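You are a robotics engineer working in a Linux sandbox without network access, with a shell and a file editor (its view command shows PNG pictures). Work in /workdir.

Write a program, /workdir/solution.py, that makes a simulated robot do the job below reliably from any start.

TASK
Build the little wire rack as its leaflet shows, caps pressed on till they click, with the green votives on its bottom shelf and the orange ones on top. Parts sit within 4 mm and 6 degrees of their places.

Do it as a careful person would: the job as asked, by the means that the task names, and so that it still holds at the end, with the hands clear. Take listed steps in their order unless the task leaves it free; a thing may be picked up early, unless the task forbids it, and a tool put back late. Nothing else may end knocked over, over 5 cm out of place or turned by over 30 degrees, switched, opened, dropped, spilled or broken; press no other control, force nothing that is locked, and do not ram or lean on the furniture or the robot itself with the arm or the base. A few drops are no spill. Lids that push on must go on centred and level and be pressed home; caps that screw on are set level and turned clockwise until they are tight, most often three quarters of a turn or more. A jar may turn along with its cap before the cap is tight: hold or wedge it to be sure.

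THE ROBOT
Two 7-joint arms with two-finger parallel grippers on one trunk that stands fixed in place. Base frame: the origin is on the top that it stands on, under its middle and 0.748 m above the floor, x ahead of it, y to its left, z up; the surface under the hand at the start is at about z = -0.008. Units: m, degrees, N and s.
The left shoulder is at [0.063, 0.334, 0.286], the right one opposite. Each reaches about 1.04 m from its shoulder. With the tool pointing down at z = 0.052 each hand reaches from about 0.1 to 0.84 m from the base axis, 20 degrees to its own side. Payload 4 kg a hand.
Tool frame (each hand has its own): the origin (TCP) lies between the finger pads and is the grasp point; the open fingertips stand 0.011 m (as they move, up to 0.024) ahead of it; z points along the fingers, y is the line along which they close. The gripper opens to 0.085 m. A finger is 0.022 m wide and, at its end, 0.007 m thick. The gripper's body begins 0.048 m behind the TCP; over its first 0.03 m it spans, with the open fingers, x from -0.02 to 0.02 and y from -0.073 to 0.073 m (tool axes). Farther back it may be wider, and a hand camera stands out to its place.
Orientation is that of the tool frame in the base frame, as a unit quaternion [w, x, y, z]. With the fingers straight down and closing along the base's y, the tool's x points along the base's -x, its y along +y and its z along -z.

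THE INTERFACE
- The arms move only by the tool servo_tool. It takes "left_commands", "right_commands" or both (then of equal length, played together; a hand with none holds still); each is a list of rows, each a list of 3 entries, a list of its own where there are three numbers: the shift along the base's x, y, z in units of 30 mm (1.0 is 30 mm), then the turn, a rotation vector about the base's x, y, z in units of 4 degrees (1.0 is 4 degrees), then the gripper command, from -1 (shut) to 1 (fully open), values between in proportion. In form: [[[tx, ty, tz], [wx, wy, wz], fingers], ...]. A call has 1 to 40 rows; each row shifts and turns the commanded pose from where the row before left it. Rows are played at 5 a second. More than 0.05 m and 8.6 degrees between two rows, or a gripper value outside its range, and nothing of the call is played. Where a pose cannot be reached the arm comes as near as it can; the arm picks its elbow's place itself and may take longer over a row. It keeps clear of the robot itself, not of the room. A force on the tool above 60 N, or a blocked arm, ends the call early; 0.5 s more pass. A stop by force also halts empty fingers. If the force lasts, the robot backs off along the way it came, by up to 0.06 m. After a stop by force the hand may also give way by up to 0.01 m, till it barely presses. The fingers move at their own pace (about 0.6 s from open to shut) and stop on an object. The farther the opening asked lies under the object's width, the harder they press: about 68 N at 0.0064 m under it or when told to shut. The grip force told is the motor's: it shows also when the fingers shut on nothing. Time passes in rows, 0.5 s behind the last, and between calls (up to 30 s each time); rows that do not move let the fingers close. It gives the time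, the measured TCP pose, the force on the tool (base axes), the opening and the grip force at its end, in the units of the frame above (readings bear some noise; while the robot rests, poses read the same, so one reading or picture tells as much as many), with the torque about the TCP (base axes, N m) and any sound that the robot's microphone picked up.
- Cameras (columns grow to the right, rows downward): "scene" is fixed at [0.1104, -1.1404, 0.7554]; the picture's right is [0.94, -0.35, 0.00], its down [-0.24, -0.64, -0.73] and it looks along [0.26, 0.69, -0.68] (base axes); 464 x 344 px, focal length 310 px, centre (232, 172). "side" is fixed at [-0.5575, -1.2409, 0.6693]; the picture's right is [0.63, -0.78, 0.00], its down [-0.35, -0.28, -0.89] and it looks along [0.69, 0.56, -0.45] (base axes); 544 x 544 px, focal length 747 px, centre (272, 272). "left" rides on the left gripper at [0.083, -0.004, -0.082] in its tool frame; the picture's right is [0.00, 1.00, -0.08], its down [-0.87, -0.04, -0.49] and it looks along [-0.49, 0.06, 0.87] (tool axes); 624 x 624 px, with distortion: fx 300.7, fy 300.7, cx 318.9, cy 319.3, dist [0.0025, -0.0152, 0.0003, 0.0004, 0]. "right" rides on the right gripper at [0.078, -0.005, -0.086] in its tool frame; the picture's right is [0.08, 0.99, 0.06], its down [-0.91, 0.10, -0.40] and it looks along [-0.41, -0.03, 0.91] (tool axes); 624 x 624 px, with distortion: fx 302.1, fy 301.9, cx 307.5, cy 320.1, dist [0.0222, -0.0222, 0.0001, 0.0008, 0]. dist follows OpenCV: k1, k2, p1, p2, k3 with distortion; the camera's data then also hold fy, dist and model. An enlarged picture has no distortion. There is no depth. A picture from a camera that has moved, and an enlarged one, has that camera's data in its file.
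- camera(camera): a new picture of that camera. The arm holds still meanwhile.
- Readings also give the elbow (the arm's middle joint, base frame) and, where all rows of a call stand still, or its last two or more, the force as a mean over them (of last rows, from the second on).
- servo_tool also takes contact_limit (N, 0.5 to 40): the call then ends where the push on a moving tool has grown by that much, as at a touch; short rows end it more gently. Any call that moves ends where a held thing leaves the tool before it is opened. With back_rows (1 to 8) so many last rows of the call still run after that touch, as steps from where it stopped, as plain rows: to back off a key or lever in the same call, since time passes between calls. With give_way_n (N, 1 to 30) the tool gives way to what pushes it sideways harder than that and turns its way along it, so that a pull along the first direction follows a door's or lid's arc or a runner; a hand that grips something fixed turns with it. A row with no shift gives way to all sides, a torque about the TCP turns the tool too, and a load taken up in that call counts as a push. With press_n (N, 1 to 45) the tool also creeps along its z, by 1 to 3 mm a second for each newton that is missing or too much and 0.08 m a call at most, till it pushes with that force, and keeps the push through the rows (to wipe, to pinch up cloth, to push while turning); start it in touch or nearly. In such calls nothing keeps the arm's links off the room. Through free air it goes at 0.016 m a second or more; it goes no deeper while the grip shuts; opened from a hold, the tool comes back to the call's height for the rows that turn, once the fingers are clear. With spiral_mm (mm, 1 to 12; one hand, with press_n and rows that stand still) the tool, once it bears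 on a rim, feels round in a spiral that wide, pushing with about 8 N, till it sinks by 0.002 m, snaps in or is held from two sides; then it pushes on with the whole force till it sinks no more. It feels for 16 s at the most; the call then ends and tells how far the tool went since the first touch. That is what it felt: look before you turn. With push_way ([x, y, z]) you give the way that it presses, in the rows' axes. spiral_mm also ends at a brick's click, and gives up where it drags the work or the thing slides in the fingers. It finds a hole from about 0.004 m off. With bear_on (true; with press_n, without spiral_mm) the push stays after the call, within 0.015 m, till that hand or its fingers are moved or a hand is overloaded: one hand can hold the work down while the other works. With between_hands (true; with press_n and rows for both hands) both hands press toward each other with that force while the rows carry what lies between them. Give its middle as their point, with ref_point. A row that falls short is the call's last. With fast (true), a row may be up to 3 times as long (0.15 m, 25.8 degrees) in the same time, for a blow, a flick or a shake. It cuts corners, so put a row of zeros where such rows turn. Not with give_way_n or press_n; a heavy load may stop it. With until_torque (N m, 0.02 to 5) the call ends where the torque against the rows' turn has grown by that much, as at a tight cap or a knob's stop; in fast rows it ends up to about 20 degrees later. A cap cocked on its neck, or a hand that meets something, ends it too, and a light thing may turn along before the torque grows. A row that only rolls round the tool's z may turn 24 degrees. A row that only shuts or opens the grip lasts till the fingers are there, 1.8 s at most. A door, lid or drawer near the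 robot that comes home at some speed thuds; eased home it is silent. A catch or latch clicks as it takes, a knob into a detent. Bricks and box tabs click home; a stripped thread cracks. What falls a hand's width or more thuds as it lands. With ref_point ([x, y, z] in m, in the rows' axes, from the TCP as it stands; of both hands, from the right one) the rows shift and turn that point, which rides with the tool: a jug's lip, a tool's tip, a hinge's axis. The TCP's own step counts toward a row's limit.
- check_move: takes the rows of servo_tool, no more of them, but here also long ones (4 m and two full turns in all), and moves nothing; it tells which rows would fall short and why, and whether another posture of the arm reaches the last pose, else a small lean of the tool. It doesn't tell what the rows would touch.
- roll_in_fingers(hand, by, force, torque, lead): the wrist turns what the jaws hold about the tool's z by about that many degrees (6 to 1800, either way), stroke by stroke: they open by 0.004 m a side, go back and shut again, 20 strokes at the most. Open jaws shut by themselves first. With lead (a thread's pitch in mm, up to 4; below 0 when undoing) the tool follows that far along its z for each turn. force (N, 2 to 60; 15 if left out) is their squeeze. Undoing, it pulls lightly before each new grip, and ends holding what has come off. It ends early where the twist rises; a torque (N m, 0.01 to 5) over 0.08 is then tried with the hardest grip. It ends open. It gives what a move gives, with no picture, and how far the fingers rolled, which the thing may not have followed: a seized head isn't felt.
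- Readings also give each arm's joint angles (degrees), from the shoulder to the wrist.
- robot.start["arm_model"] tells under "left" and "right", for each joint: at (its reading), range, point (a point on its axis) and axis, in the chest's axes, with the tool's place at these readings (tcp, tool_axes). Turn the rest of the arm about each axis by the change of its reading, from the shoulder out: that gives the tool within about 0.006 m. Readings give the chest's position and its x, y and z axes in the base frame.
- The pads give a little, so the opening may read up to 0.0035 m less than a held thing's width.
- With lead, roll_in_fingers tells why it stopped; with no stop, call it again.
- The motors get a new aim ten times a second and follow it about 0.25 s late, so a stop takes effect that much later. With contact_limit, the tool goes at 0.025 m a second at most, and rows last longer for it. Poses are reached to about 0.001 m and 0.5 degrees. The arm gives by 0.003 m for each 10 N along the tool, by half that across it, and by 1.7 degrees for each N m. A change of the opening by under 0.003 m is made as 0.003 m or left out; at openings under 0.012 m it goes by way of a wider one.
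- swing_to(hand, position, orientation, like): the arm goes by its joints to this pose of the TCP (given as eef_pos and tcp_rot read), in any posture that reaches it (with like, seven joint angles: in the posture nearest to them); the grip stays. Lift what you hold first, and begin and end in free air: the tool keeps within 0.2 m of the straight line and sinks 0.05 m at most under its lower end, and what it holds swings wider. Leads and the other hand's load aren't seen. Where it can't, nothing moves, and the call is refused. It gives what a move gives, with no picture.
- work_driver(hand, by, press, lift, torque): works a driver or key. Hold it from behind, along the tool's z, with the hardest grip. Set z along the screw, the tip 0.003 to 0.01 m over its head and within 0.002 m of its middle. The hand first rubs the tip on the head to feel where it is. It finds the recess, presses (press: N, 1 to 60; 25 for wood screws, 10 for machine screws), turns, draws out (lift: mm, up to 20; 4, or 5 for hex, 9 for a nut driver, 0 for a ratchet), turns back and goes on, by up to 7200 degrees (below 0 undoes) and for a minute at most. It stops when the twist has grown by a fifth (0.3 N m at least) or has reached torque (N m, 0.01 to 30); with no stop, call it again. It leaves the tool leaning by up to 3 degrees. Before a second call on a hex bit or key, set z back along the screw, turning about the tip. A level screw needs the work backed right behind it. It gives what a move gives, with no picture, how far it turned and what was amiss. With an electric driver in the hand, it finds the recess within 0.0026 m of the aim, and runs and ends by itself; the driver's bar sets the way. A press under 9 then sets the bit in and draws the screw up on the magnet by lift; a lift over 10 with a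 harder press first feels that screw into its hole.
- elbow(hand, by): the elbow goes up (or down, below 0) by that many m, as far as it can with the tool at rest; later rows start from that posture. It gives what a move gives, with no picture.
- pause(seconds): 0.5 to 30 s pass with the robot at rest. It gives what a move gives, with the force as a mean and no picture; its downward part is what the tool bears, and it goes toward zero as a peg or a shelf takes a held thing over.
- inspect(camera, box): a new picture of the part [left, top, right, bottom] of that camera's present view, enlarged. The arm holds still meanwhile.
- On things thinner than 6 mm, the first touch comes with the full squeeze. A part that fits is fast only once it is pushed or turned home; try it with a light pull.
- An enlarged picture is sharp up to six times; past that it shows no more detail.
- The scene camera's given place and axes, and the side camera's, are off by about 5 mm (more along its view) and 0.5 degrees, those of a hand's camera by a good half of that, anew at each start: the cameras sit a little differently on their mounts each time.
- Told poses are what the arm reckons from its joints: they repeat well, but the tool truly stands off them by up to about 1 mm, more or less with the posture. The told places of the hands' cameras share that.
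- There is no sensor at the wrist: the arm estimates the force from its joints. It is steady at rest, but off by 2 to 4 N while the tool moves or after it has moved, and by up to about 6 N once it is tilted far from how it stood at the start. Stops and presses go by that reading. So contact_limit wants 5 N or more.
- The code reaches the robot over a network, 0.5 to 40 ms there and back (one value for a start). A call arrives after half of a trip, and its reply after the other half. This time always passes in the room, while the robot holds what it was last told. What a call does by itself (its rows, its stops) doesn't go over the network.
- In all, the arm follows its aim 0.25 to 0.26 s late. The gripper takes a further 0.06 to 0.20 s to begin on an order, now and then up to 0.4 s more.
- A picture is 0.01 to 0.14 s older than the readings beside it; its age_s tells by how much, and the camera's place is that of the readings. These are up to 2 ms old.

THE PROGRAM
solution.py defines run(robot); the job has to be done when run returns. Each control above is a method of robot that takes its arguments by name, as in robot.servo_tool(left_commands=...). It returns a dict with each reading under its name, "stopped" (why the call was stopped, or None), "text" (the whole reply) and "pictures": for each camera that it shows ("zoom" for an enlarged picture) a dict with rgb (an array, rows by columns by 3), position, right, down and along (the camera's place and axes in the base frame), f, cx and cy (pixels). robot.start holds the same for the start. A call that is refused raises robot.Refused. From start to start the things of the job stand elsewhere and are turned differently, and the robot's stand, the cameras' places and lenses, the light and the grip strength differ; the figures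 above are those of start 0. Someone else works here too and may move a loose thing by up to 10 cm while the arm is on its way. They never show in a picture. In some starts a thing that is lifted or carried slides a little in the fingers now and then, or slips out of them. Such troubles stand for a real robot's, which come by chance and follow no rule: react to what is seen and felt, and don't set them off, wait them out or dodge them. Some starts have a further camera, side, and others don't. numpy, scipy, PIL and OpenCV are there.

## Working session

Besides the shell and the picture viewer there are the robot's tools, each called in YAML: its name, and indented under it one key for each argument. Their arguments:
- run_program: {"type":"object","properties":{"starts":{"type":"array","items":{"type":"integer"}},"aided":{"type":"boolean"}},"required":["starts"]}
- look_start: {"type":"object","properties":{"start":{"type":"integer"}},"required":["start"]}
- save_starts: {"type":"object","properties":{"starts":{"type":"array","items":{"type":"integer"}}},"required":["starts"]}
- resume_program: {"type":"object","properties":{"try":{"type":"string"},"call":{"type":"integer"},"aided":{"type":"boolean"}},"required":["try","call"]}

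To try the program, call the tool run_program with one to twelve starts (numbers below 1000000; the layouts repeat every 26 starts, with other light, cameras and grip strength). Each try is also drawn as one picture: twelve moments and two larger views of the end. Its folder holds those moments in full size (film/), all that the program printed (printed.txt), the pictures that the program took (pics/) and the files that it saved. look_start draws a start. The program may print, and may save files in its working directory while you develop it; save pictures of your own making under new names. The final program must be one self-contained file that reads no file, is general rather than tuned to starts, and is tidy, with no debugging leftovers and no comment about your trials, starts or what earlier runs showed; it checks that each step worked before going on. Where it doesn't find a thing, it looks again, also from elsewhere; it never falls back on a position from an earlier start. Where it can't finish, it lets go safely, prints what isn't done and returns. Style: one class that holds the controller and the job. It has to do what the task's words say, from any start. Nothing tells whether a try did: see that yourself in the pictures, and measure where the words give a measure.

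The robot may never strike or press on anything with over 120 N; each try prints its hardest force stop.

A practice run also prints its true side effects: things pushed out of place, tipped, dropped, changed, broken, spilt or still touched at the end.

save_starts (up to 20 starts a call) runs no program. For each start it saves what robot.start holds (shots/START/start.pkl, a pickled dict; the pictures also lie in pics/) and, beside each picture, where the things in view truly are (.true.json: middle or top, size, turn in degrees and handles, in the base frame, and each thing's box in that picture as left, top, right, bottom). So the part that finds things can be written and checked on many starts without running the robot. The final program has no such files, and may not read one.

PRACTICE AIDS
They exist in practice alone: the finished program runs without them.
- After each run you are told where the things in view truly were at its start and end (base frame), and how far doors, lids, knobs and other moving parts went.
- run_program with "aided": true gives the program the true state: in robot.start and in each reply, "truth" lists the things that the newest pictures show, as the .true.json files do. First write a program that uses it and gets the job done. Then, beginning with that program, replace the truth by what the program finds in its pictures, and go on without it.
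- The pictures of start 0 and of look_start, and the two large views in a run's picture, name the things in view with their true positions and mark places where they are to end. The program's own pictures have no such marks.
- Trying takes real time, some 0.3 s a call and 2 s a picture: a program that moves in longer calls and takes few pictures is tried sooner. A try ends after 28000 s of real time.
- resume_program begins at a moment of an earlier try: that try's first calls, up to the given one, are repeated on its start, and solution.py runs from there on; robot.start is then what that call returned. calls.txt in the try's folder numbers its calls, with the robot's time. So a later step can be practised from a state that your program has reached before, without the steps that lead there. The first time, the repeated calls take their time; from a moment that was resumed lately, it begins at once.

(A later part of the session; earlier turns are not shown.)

```bash
cd /workdir && wc -l src/*.py dbg.py && cat mk.sh lg.sh ov.sh && cat src/a_head.py src/b_edges.py
```

```text
   71 src/a_head.py
  243 src/b_edges.py
  158 src/c_parts.py
   72 src/d_hand.py
  253 src/e_find.py
  140 src/f_arm.py
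  473 src/g_job.py
   68 dbg.py
 1478 total
cd /workdir; if [ "$1" = final ]; then cat src/*.py > solution.py; else cat src/*.py dbg.py $1 > solution.py; fi; python -c "import solution"
# usage: lg.sh run from to
awk -F'|' -v a=$2 -v b=$3 '$1>=a && $1<=b' /workdir/runs/$1*/log.txt | sed 's/  */ /g;s/\[ /[/g' | if [ -z "$4" ]; then sed 's/ q \[[^]]*\]//'; else cat; fi | cut -c1-${W:-170}
# usage: ov.sh run n n n ...
r=$(ls -d /workdir/runs/$1*); shift; f=""; for n in "$@"; do f="$f $r/o/$(printf %03d $n).jpg"; done; python /workdir/mont.py /workdir/v/ov.png ${C:-4} ${S:-440} $f
"""Build the little wire rack and stock it with its votives."""
import itertools
from types import SimpleNamespace as Record

import cv2
import numpy as np
from scipy import ndimage
from scipy.optimize import least_squares
from scipy.spatial.transform import Rotation

MM = 0.001
DEG = np.pi / 180
X, Y, Z = np.eye(3)


# ---------------------------------------------------------------- geometry

def unit(v):
    v = np.asarray(v, float)
    return v / np.maximum(np.linalg.norm(v, axis=-1, keepdims=True), 1e-12)


def wrap(angle, period=2 * np.pi):
    return (angle + period / 2) % period - period / 2


def rot(vector):
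    return cv2.Rodrigues(np.asarray(vector, float))[0]


def rotvec(matrix):
    return Rotation.from_matrix(matrix).as_rotvec()


def frame(position=(0, 0, 0), axes=np.eye(3)):
    pose = np.eye(4)
    pose[:3, :3], pose[:3, 3] = axes, position
    return pose


def upright(position, yaw=0.0):
    return frame(position, rot(yaw * Z))


def inverse(pose):
    return frame(-pose[:3, :3].T @ pose[:3, 3], pose[:3, :3].T)


def apply(pose, points):
    return np.asarray(points, float) @ pose[:3, :3].T + pose[:3, 3]


def shifted(pose, by):
    return frame(pose[:3, 3] + by, pose[:3, :3])


def yaw_of(pose):
    return np.arctan2(pose[1, 0], pose[0, 0])


def tilt_of(pose):
    return np.arccos(np.clip(pose[2, 2], -1, 1))


def bearing(angle):
    return np.array([np.cos(angle), np.sin(angle), 0.0])


def apart(a, b):
    """Level distance between two points."""
    return np.linalg.norm((np.asarray(a) - b)[..., :2], axis=-1)


# ---------------------------------------------------------------- outlines in pictures
# A view is an undistorted picture with its camera: rgb, pose, f, centre and a mask of what is hidden.
# A shape is a set of edge samples, made from level rings and from rods that show two outlines.

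def make_shape(rings=(), rods=(), scale=1.0, spacing=3.0):
    """rings: (x, y, z, radius); rods: (end, end, radius), plain edges if the radius is 0; all in mm."""
    at, way, side = [], [], []
    for *middle, radius in rings:
        count = int(np.clip(18 * radius / spacing, 16, 48))
        angle = (np.arange(count) + 0.4) * 2 * np.pi / count
        out = np.c_[np.cos(angle), np.sin(angle), 0 * angle]
        at.append(middle + radius * out)
        way.append(np.cross(Z, out))
        side.append(0 * angle)
    rods = [(np.array(a, float), np.array(b, float), radius) for a, b, radius in rods]
    for a, b, radius in rods:
        count = int(np.clip(np.linalg.norm(b - a) / spacing, 2, 48))
        for offset in {radius, -radius}:
            at.append(a + (np.arange(count)[:, None] + 0.5) / count * (b - a))
            way.append(np.tile(unit(b - a), (count, 1)))
            side.append(np.full(count, offset))
    k = scale * MM
    return Record(at=np.vstack(at) * k, way=np.vstack(way), side=np.concatenate(side) * k,
                  solids=[(a * k, b * k, radius * k) for a, b, radius in rods if radius > 1.8])


def project(view, points):
    local = (np.asarray(points) - view.pose[:3, 3]) @ view.pose[:3, :3]
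    return local[..., :2] / np.maximum(local[..., 2:], 1e-3) * view.f + view.centre


def in_sight(view, pixels, border=3):
    rows, columns = view.hidden.shape
    u, v = np.round(pixels).astype(int).T
    inside = (u >= border) & (v >= border) & (u < columns - border) & (v < rows - border)
    return inside & (view.hidden[np.clip(v, 0, rows - 1), np.clip(u, 0, columns - 1)] == 0)


def behind(points, eye, solids):
    """Which points are hidden from the eye by one of the solid cylinders."""
    ray, hidden = unit(eye - points), np.zeros(len(points), bool)
    for a, b, radius in solids:
        length, axis = np.linalg.norm(b - a), unit(b - a)
        height, climb = (points - a) @ axis, ray @ axis + 1e-9
        out, drift = points - a - np.outer(height, axis), ray - np.outer(climb, axis)
        speed, lead = (drift ** 2).sum(1) + 1e-12, (out * drift).sum(1)
        root = np.sqrt(np.maximum(lead ** 2 - speed * ((out ** 2).sum(1) - (radius - 0.1 * MM) ** 2), 0))
        ends = np.sort([-height / climb, (length - height) / climb], axis=0)
        enters = np.maximum(np.maximum((-lead - root) / speed, ends[0]), 0.2 * MM)
        hidden |= np.minimum((root - lead) / speed, ends[1]) > enters
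    return hidden


def outline(shape, pose, view):
    """The visible edge samples: their places on the part, their pixels and their normals in the picture."""
    eye = apply(inverse(pose), view.pose[:3, 3])
    across = np.cross(shape.way, eye - shape.at)
    points = shape.at + across * (shape.side / np.sqrt(np.maximum((across ** 2).sum(1) - shape.side ** 2, 1e-10)))[:, None]
    world = apply(pose, points)
    pixels = project(view, world)
    tangent = project(view, world + 1e-4 * shape.way @ pose[:3, :3].T) - pixels
    keep = (in_sight(view, pixels) & ~behind(points, eye, shape.solids)
            & ((across ** 2).sum(1) > 4 * shape.side ** 2))
    return points[keep], pixels[keep], unit(tangent[keep, ::-1] * (-1, 1))


def tone_of(rgb):
    """The smoothed logarithm of the colours, in which edges count the same in light and shade."""
    return cv2.GaussianBlur(cv2.LUT(rgb, np.log(np.arange(16, 272, dtype=np.float32))), (0, 0), 0.8)


def crop(view, low, high, shrink=1):
    """A window of the view, made ready for finding edges."""
    left, top = np.maximum(np.floor(low), 0).astype(int)
    right, bottom = np.minimum(np.ceil(high), view.hidden.shape[::-1]).astype(int)
    size = (right - left) // shrink, (bottom - top) // shrink
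    if min(size) < 8:
        return None
    window = np.s_[top:top + size[1] * shrink, left:left + size[0] * shrink]
    return Record(pose=view.pose, f=view.f / shrink, centre=(view.centre + 0.5 - (left, top)) / shrink - 0.5,
                  hidden=view.hidden[window][::shrink, ::shrink],
                  tone=tone_of(cv2.resize(view.rgb[window], size, interpolation=cv2.INTER_AREA)))


def edge_field(tone, floor=None):
    """Each pixel's edge direction as a doubled angle; its length saturates for clear edges."""
    gx, gy = cv2.Sobel(tone, -1, 1, 0, scale=0.125), cv2.Sobel(tone, -1, 0, 1, scale=0.125)
    xx, yy, xy = (cv2.transform(product, np.ones((1, 3))) for product in (gx * gx, gy * gy, gx * gy))
    if floor is None:
        floor = float(np.clip(3 * np.sqrt(np.percentile((xx + yy)[::3, ::3], 35)), 0.012, 0.04))
    total = xx + yy + floor ** 2
    return cv2.merge([(xx - yy) / total, 2 * xy / total])


def doubled(normals):
    return np.c_[normals[:, 0] ** 2 - normals[:, 1] ** 2, 2 * normals[:, 0] * normals[:, 1]].astype(np.float32)


def sample(image, pixels):
    pixels = np.asarray(pixels, np.float32)
    return cv2.remap(image, pixels[..., 0], pixels[..., 1], cv2.INTER_LINEAR, borderMode=cv2.BORDER_REPLICATE)


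def nearest_edges(window, pixels, normals, span):
    """For each sample, the distance along its normal to the likeliest edge, and how clear that edge is."""
    steps = np.arange(-np.ceil(2.5 * span) - 1.5, np.ceil(2.5 * span) + 2, 0.5)
    line = pixels[:, None] + steps[:, None] * normals[:, None]
    along = (normals[:, ::-1] * (1, -1))[:, None]
    profile = sum(sample(window.tone, line + k * along) for k in (-1.5, 0, 1.5)) / 3
    slope = np.linalg.norm(profile[:, 2:] - profile[:, :-2], axis=2)
    before, peak, after = slope[:, :-2], slope[:, 1:-1], slope[:, 2:]
    clear = (peak > before) * (peak >= after) * peak ** 2 / (peak ** 2 + 0.035 ** 2)
    best = np.arange(len(pixels)), (clear * np.exp(-0.5 * (steps[2:-2] / span) ** 2)).argmax(1)
    fine = 0.25 * (before - after)[best] / np.minimum((before - 2 * peak + after)[best], -1e-9)
    return steps[2:-2][best[1]] + np.clip(fine, -0.5, 0.5), clear[best]


def nudged(pose, step, pivot):
    """The pose after a shift and a turn along the axes of the pivot, a frame on the part."""
    return pose @ pivot @ frame(step[:3], rot(step[3:])) @ inverse(pivot)


def fit_edges(shape, pose, windows, slack, spans=(3, 2, 1.2), pivot=np.eye(4)):
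    """Move the pose till the outline lies on edges. slack: the shifts and turns to expect."""
    slack, moved = np.asarray(slack, float), np.zeros(6)
    for span in spans:
        slopes, gaps, weights = [], [], []
        for window in windows:
            points, pixels, normals = outline(shape, pose, window)
            if len(points) == 0:
                continue
            gap, clear = nearest_edges(window, pixels, normals, span)
            depth = (apply(pose, points) - window.pose[:3, 3]) @ window.pose[:3, 2]
            pull = np.c_[normals * window.f, -((pixels - window.centre) * normals).sum(1)] / depth[:, None]
            pull = pull @ window.pose[:3, :3].T @ (pose @ pivot)[:3, :3]
            slopes.append(np.c_[pull, np.cross(apply(inverse(pivot), points), pull)] * slack)
            gaps.append(gap)
            weights.append(clear)
        if not gaps:
            break
        slope, gap, clear = np.vstack(slopes), np.concatenate(gaps), np.concatenate(weights)
        step = np.zeros(6)
        for _ in range(5):
            weight = clear / (1 + ((gap - slope @ step) / (0.5 * span)) ** 2)
            step = np.linalg.solve(slope.T @ (slope * weight[:, None]) + np.eye(6), slope.T @ (weight * gap) - moved)
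        moved += step
        pose = nudged(pose, step * slack, pivot)
    return pose


def edge_match(shape, pose, windows):
    """How well the outline lies on edges of its own direction: about 0 by chance, 1 at best."""
    total, count = 0.0, 0
    for window in windows:
        _, pixels, normals = outline(shape, pose, window)
        if len(pixels):
            total += float((sample(window.field, pixels[None])[0] * doubled(normals)).sum())
            count += len(pixels)
    return total / max(count, 0.3 * len(shape.at))


def window_on(view, shape, pose, reach, grain=0.1 * MM):
    """The window that holds the shape wherever it is within reach; None if too little of it is in view."""
    _, pixels, _ = outline(shape, pose, view)
    if len(pixels) < 12:
        return None
    per_metre = view.f / ((apply(pose, shape.at.mean(0)) - view.pose[:3, 3]) @ view.pose[:3, 2])
    margin = reach * per_metre + 12
    window = crop(view, pixels.min(0) - margin, pixels.max(0) + margin, max(1, int(grain * per_metre + 0.5)))
    if window:
        window.field, window.per_metre = edge_field(window.tone), per_metre * window.f / view.f
    return window


def best_shifts(window, shape, pose, reach, count=3):
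    """Slide the outline over the window; gives the best poses, each with its match."""
    points, pixels, normals = outline(shape, pose, window)
    if len(points) < 12:
        return []
    span = int(reach * window.per_metre) + 1
    planes = [np.pad(plane, span) for plane in cv2.split(window.field)]
    votes = np.zeros((2 * span + 1,) * 2, np.float32)
    for (u, v), weights in zip(np.round(pixels).astype(int), doubled(normals)):
        for plane, weight in zip(planes, weights):
            votes += weight * plane[v:v + 2 * span + 1, u:u + 2 * span + 1]
    found = []
    for _ in range(count):
        _, top, _, spot = cv2.minMaxLoc(votes)
        shift = window.pose[:3, :2] @ (np.array(spot) - span) / window.per_metre
        found.append((top / max(len(points), 0.3 * len(shape.at)), shifted(pose, shift)))
        cv2.circle(votes, spot, 4, -1e3, -1)
    return [item for item in found if item[0] >= 0.8 * found[0][0]]


def sight(view, mark, pose, reach, turn=(0, 0, 0)):
    """Find a mark near where the part's pose puts it. The line of sight is exact, the distance along it is not."""
    shape, pose = mark.shape, pose @ frame(mark.offset)
    coarse = window_on(view, shape, pose, reach, max(0.25 * MM, reach / 50))
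    best = None
    for _, guess in best_shifts(coarse, shape, pose, reach) if coarse else []:
        slack = (*[15 * MM] * 3, *turn)
        guess = fit_edges(shape, guess, [coarse], slack, (2, 1.2))
        fine = window_on(view, shape, guess, MM) if coarse.f < view.f else coarse
        if fine is None:
            continue
        if fine is not coarse:
            guess = fit_edges(shape, guess, [fine], slack, (2, 1.2))
        match = edge_match(shape, guess, [fine])
        if best is None or match > best.match:
            best = Record(pose=guess, point=guess[:3, 3], eye=view.pose[:3, 3], offset=mark.offset, match=match)
    return best


def miss(sighting, point):
    """How far the point lies off the line of sight, as a vector."""
    way, gap = unit(sighting.point - sighting.eye), point - sighting.point
    return gap - (gap @ way) * way


def at_height(sighting, height):
    ray = sighting.point - sighting.eye
    return sighting.eye + ray * (height - sighting.eye[2]) / ray[2]


def settle(pose, sightings, slack, pivot=np.eye(4), noise=0.15 * MM):
    """The pose near the given one that explains the sightings of the part's marks."""
    def misfit(step):
        placed, terms = nudged(pose, step * slack, pivot), [step]
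        for seen in sightings:
            point, ray = apply(placed, seen.offset), seen.point - seen.eye
            terms += [miss(seen, point) / noise, [(point - seen.point) @ ray / (0.012 * ray @ ray)]]
        return np.concatenate(terms)

    step = least_squares(misfit, np.zeros(6), loss="soft_l1", f_scale=2.0, xtol=1e-4).x
    return nudged(pose, step * slack, pivot)


def agrees(sighting, pose, within):
    """Whether the sighting fits the part's pose, in its direction and in its apparent size."""
    point, ray = apply(pose, sighting.offset), sighting.point - sighting.eye
    return np.linalg.norm(miss(sighting, point)) < within and abs((point - sighting.point) @ ray) < 0.035 * ray @ ray
```

```bash
cd /workdir && cat src/c_parts.py src/d_hand.py
```

```text
# ---------------------------------------------------------------- the kit
# Sizes are in mm for a kit of scale 1. A part's frame has its origin in the middle of its underside.

COUNTS = {"footed shelf": 1, "shelf": 2, "long post": 4, "short post": 4, "votive": 4, "cap": 4, "rail": 2}
CORNERS = [(105, 56), (-105, 56), (-105, -56), (105, -56)]
SOCKETS = [(60, 62.8), (-60, 62.8), (-60, -62.8), (60, -62.8)]
STANDS = [(36, 0), (-36, 0)]
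COLLAR, FOOT, STUD, PIN, BLOCK, LEG = 14.0, 5.6, 15.2, 29.0, 14.5, 10.5
LONG, SHORT, CAP, VOTIVE, RAIL = 120.6, 92.5, 22.0, 50.0, 44.5


def turned(rings, drums=()):
    """A round figure from rings (z, radius) and solid drums (from z, to z, radius)."""
    return [(0, 0, z, r) for z, r in rings], [((0, 0, low), (0, 0, high), r) for low, high, r in drums]


def rail_figure():
    bend = [(52 + 8 * np.cos(a), 0, RAIL - 10 + 8 * np.sin(a)) for a in np.linspace(0, np.pi / 2, 5)]
    half = [(60, 0, LEG), *bend]
    line = half + [(-x, y, z) for x, y, z in half[::-1]]
    return [], [(a, b, 2) for a, b in zip(line, line[1:])] + [((-57, 0, 28.3), (57, 0, 28.3), 1.5)]


def post_figure(length):
    shoulder = length - PIN
    grooves = [(z + lip, 8) for z in np.arange(25.1, shoulder - 8, 12.7) for lip in (-0.6, 0.6)]
    return turned([(length, 3), (length - 1.5, 4.5), (shoulder, 4.5), (shoulder, 8), (0, 8), *grooves],
                  [(shoulder, length - 1.5, 4.5), (0, shoulder, 8)])


def deck_figure(top):
    wires = [((x, -53, top - 0.8), (x, 53, top - 0.8), 0.8) for x in range(-75, 76, 10)]
    for side, z in itertools.product((1, -1), (top - 1.7, top - 12)):
        wires += [((-94, 56 * side, z), (94, 56 * side, z), 1.5), ((105 * side, -45, z), (105 * side, 45, z), 1.5)]
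    return [], wires


def make_marks(figure, scale, places=((0, 0, 0),)):
    shape = make_shape(*figure, scale, 1.5)
    return [Record(shape=shape, figure=figure, offset=np.array(place) * scale * MM) for place in places]


def at_corners(height, corners=CORNERS):
    return [(x, y, height) for x, y in corners]


COLLAR_FIGURE = turned([(0, 5.45), (0, 10), (-COLLAR, 10)], [(-COLLAR, 0, 10)])
STUD_FIGURE = turned([(STUD, 3), (STUD - 1.5, 4.5), (0, 10), (-COLLAR, 10)], [(0, STUD - 1.5, 4.5), (-COLLAR, 0, 10)])
PIN_FIGURE = turned([(PIN, 3), (PIN - 1.5, 4.5), (0, 4.5), (0, 8)], [(0, PIN - 1.5, 4.5), (-20, 0, 8)])
SOCKET_FIGURE = turned([(0, 5.43), (0, 3.55), (-1.27, 2.33)])
CAP_FIGURE = turned([(CAP - 2.5, 10.4), (0, 10.4)], [(0, CAP - 2.5, 10.4)])
VOTIVE_FIGURE = turned([(VOTIVE, 22), (VOTIVE, 19.9), (0, 20)], [(0, VOTIVE - 1, 20)])
LEG_FIGURE = turned([(0.3, 2)], [(0.3, LEG, 2)])


def make_kit(scale):
    """The kinds of part.

    marks: the shapes that tell one, each with its place on the part. waiting, held: the same, in its
    holder and in the hand. whole: all of its outline.
    bulk: the room it takes, as blocks (x, y, from z, to z, half length, half width, rounding).
    rests: how high over the table it waits. rings: their height and radii, to spot it from above.
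    grip: the point to pinch, how far the fingertips reach past it, the width there and the room to open by.
    spins: the turns about its z that leave it the same.
    """
    k = scale * MM

    def kind(name, marks, more, bulk, rests, rings, grip, turns=24):
        circles, rods = [], []
        for mark in marks + more:
            circles += [(*(ring[:3] + mark.offset / k), ring[3]) for ring in mark.figure[0]]
            rods += [(a + mark.offset / k, b + mark.offset / k, r) for a, b, r in mark.figure[1]]
        point, yaw, bite, width, room = grip
        return name, Record(name=name, marks=marks, waiting=marks, held=marks, whole=make_shape(circles, rods, scale, 1.5),
                            bulk=np.array(bulk) * k, rests=rests * k, rings=np.array(rings) * k,
                            grip=upright(np.array(point) * k, yaw * DEG), bite=bite * k, width=width * k,
                            opening=width * k + room * MM, spins=np.arange(turns) * 2 * np.pi / turns)

    def shelf(name, corner, top, height, more):
        bulk = [(0, 0, 0, top, 76, 69, 0), *((x, y, 0, height, 0, 0, 11) for x, y in CORNERS)]
        bulk += [(105 * side, 0, 0, top, 2, 56, 0) for side in (1, -1)] + [(0, 56 * side, 0, top, 105, 2, 0) for side in (1, -1)]
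        return kind(name, make_marks(corner, scale, at_corners(top)), more + make_marks(deck_figure(top), scale), bulk, 0,
                    (top, 10), ((105, 0, 7), 90, 6.2, 3, 13), 2)

    def post(name, length):
        bulk = [(0, 0, 0, length - PIN, 0, 0, 8), (0, 0, 0, length, 0, 0, 4.5)]
        return kind(name, make_marks(post_figure(length), scale), [], bulk, BLOCK, (length - PIN, 8),
                    ((0, 0, length - 14), 0, 12, 9, 10))

    sockets = make_marks(SOCKET_FIGURE, scale, at_corners(COLLAR, SOCKETS))
    legs = make_marks(LEG_FIGURE, scale, [(60, 0, 0), (-60, 0, 0)])
    kit = dict([
        shelf("shelf", COLLAR_FIGURE, COLLAR, COLLAR, sockets),
        shelf("footed shelf", STUD_FIGURE, FOOT + COLLAR, FOOT + COLLAR + STUD, []),
        post("long post", LONG),
        post("short post", SHORT),
        kind("votive", make_marks(VOTIVE_FIGURE, scale), [], [(0, 0, 0, VOTIVE, 0, 0, 22)], 0, (VOTIVE, 22, 19.9),
             ((0, 0, 37), 0, 12, 44, 12)),
        kind("cap", make_marks(CAP_FIGURE, scale), [], [(0, 0, 0, CAP, 0, 0, 10.4)], 0, (CAP - 2.5, 10.4),
             ((0, 0, 13), 0, 6, 20.8, 10)),
        kind("rail", make_marks(rail_figure(), scale), legs, [(0, 0, 0, RAIL, 60, 0, 2)], BLOCK - LEG, (RAIL - 2,),
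             ((0, 0, 35), 0, 12, 4, 12), 2),
    ])
    holder = [(80, 55, LEG), (-80, 55, LEG), (-80, -15, LEG), (80, -15, LEG)]
    kit["rail"].waiting = make_marks(([], rail_figure()[1] + [(holder[i - 1], holder[i], 0) for i in range(4)]), scale)
    kit["rail"].held, kit["shelf"].held = legs, kit["shelf"].marks + sockets
    return kit


def make_steps(scale):
    """The leaflet's steps, in the footed shelf's frame.

    Each has its kind of part, the places that take one, how deep it slides on there, and the marks that
    show where the rack stands by then.
    """
    def step(name, places, depth, figure, marks, colour=None):
        return Record(name=name, colour=colour, places=[frame(np.array(place) * scale * MM) for place in places],
                      depth=depth * scale * MM, marks=make_marks(figure, scale, marks))

    bottom = FOOT + COLLAR
    middle = bottom + LONG - PIN + COLLAR
    top = middle + SHORT - PIN + COLLAR
    return [
        step("long post", at_corners(bottom), STUD, STUD_FIGURE, at_corners(bottom)),
        step("votive", at_corners(bottom, STANDS), 0, PIN_FIGURE, at_corners(middle - COLLAR), "green"),
        step("shelf", [(0, 0, middle - COLLAR)], PIN, PIN_FIGURE, at_corners(middle - COLLAR)),
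        step("short post", at_corners(middle), STUD, STUD_FIGURE, at_corners(middle)),
        step("shelf", [(0, 0, top - COLLAR)], PIN, PIN_FIGURE, at_corners(top - COLLAR)),
        step("cap", at_corners(top), STUD, STUD_FIGURE, at_corners(top)),
        step("rail", [(0, y, top - LEG) for _, y in SOCKETS[1:3]], LEG, SOCKET_FIGURE, at_corners(top, SOCKETS)),
        step("votive", at_corners(top, STANDS), 0, CAP_FIGURE, at_corners(top), "orange"),
    ]


def block(pose, low, high, half=(0, 0), rounding=0.0):
    """A box along the pose's z whose upright edges are rounded; a cylinder if it is all rounding."""
    pose, half = pose @ frame((low + high) / 2 * Z), np.array([*half, (high - low) / 2])
    return Record(pose=pose, half=half, rounding=rounding, span=abs(pose[:3, :3]) @ (half + (rounding, rounding, 0)))


def blocks_of(part):
    return [block(part.pose @ frame((x, y, 0)), low, high, half, rounding) for x, y, low, high, *half, rounding in part.kind.bulk]


def clearance(points, blocks, radii=0.0, enough=0.05):
    """The least distance between balls at the points and the blocks, counted up to what is enough."""
    radii, least = np.broadcast_to(radii, len(points)), enough
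    low, high = (points - radii[:, None]).min(0), (points + radii[:, None]).max(0)
    middles, spans = np.reshape([(solid.pose[:3, 3], solid.span) for solid in blocks], (-1, 2, 3)).transpose(1, 0, 2)
    near = (np.maximum(middles - high, low - middles) < spans + enough).all(1)
    for solid in itertools.compress(blocks, near):
        x, y, z = (abs((points - solid.pose[:3, 3]) @ solid.pose[:3, :3]) - solid.half).T
        level = np.hypot(np.maximum(x, 0), np.maximum(y, 0)) + np.minimum(np.maximum(x, y), 0) - solid.rounding
        gaps = np.hypot(np.maximum(level, 0), np.maximum(z, 0)) + np.minimum(np.maximum(level, z), 0)
        least = min(least, (gaps - radii).min())
    return least


# ---------------------------------------------------------------- the hand

def fingertip(opening):
    """How far the fingertips stand ahead of the TCP."""
    return 0.93 * np.sqrt(0.05715 ** 2 - (opening / 2 - 0.005) ** 2) - 0.029


def hand_hulls(opening):
    """The hand as convex pieces, fingers first. Each spans two rectangles: x from, x to, y from, y to, z (mm)."""
    pad, tip = opening / 2 / MM, fingertip(opening) / MM
    knuckle = 65 + pad / 5
    finger = [[(-11, 11, pad, pad + 7, tip), (-11, 11, pad, pad + 7, tip - 38)],
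              [(-8, 8, pad + 6, pad + 13.5, tip - 6), (-8, 8, pad + 6, pad + 14, tip - 38)],
              [(-15, 15, pad + 1, pad + 18, tip - 37), (-19, 19, pad - 3, pad + 32, tip - 50)],
              [(-19, 19, pad - 3, pad + 32, tip - 50), (-20, 20, 7, knuckle, -68)],
              [(-20, 20, 0, knuckle, -62), (-20, 20, 0, knuckle, -95)]]
    pieces = [np.array(piece) * (1, 1, side, side, 1) for piece in finger for side in (1, -1)]
    pieces += [[(-20, 20, -24, 24, -48), (-36, 36, -36, 36, -85)],
               [(-58, 0, -24, 24, -83), (-58, 0, -24, 24, -128)],
               [(0, 106, -30, 30, -70), (0, 112, -30, 30, -125)],
               [(0, 88, -46, 46, -135), (0, 88, -46, 46, -185)]]
    return np.array([[(x, y, z) for *sides, z in piece for x in sides[:2] for y in sides[2:]] for piece in pieces]) * MM


def make_view(rgb, tool, mount, f, centre, opening):
    view = Record(rgb=rgb, pose=tool @ mount, f=f, centre=np.asarray(centre), hidden=np.zeros(rgb.shape[:2], np.uint8))
    for hull in hand_hulls(opening)[:11]:
        corners = cv2.convexHull(np.clip(project(view, apply(tool, hull)), -2e4, 2e4).astype(np.int32))
        cv2.fillConvexPoly(view.hidden, corners, 1)
        cv2.polylines(view.hidden, [corners], True, 1, 1 + int(f / 120))
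    return view


def pad_edges(side):
    """The edges of one open finger pad that the hand camera sees, in the tool frame (mm)."""
    face, inner, outer = side * 42.6, side * 44.1, side * 49.13
    return [((-11, face, 7), (-11, face, -25), 0), ((-7, face, 11), (7, face, 11), 0),
            ((11, inner, 7), (11, inner, -25), 0), ((11, outer, 7), (11, outer, -25), 0),
            ((11, side * 44.6, -26.5), (11, side * 48.6, -26.5), 0), ((10, inner, 8.9), (10, side * 48.1, 8.9), 0)]


def find_tool(views):
    """Where the tool truly is, from views of its two open pads that are posed in the told tool frame."""
    pads = make_shape(rods=pad_edges(1) + pad_edges(-1), spacing=0.8)
    for farther in (0, 3, -3, 6, -6, 9, -9):
        pose, sightings = frame(farther * MM * views[0].pose[:3, 2]), []
        for view, side in zip(views, (1, -1)):
            middle = np.array([5, 45 * side, -5])
            pad = make_shape(rods=[(a - middle, b - middle, 0) for a, b, _ in pad_edges(side)], spacing=1)
            sightings.append(sight(view, Record(shape=pad, offset=middle * MM), pose, 10 * MM))
        pose = settle(pose, list(filter(None, sightings)), [10 * MM] * 3 + [0] * 3)
        windows = list(filter(None, (window_on(view, pads, pose, 2 * MM) for view in views)))
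        pose = fit_edges(pads, pose, windows, [3 * MM] * 3 + [0.3 * DEG] * 3, (8, 5, 3, 2, 1.2, 1.2))
        if len(windows) == 2 and edge_match(pads, pose, windows) > 0.8:
            return pose
    return None


def stitched(tiles):
    """One view from enlarged tiles that were taken from one place."""
    centre = np.max([tile.centre for tile in tiles], axis=0)
    size = (centre + np.max([tile.hidden.shape[::-1] - tile.centre for tile in tiles], axis=0)).astype(int)
    view = Record(rgb=np.zeros((size[1], size[0], 3), np.uint8), pose=tiles[0].pose, f=tiles[0].f, centre=centre,
                  hidden=np.ones(size[::-1], np.uint8))
    for tile in tiles:
        zoom = view.f / tile.f
        warp = np.c_[zoom * np.eye(2), centre - zoom * tile.centre]
        cv2.warpAffine(tile.rgb, warp, tuple(size), view.rgb, cv2.INTER_CUBIC, cv2.BORDER_TRANSPARENT)
        cv2.warpAffine(tile.hidden, warp, tuple(size), view.hidden, cv2.INTER_CUBIC, cv2.BORDER_TRANSPARENT)
    return view
```

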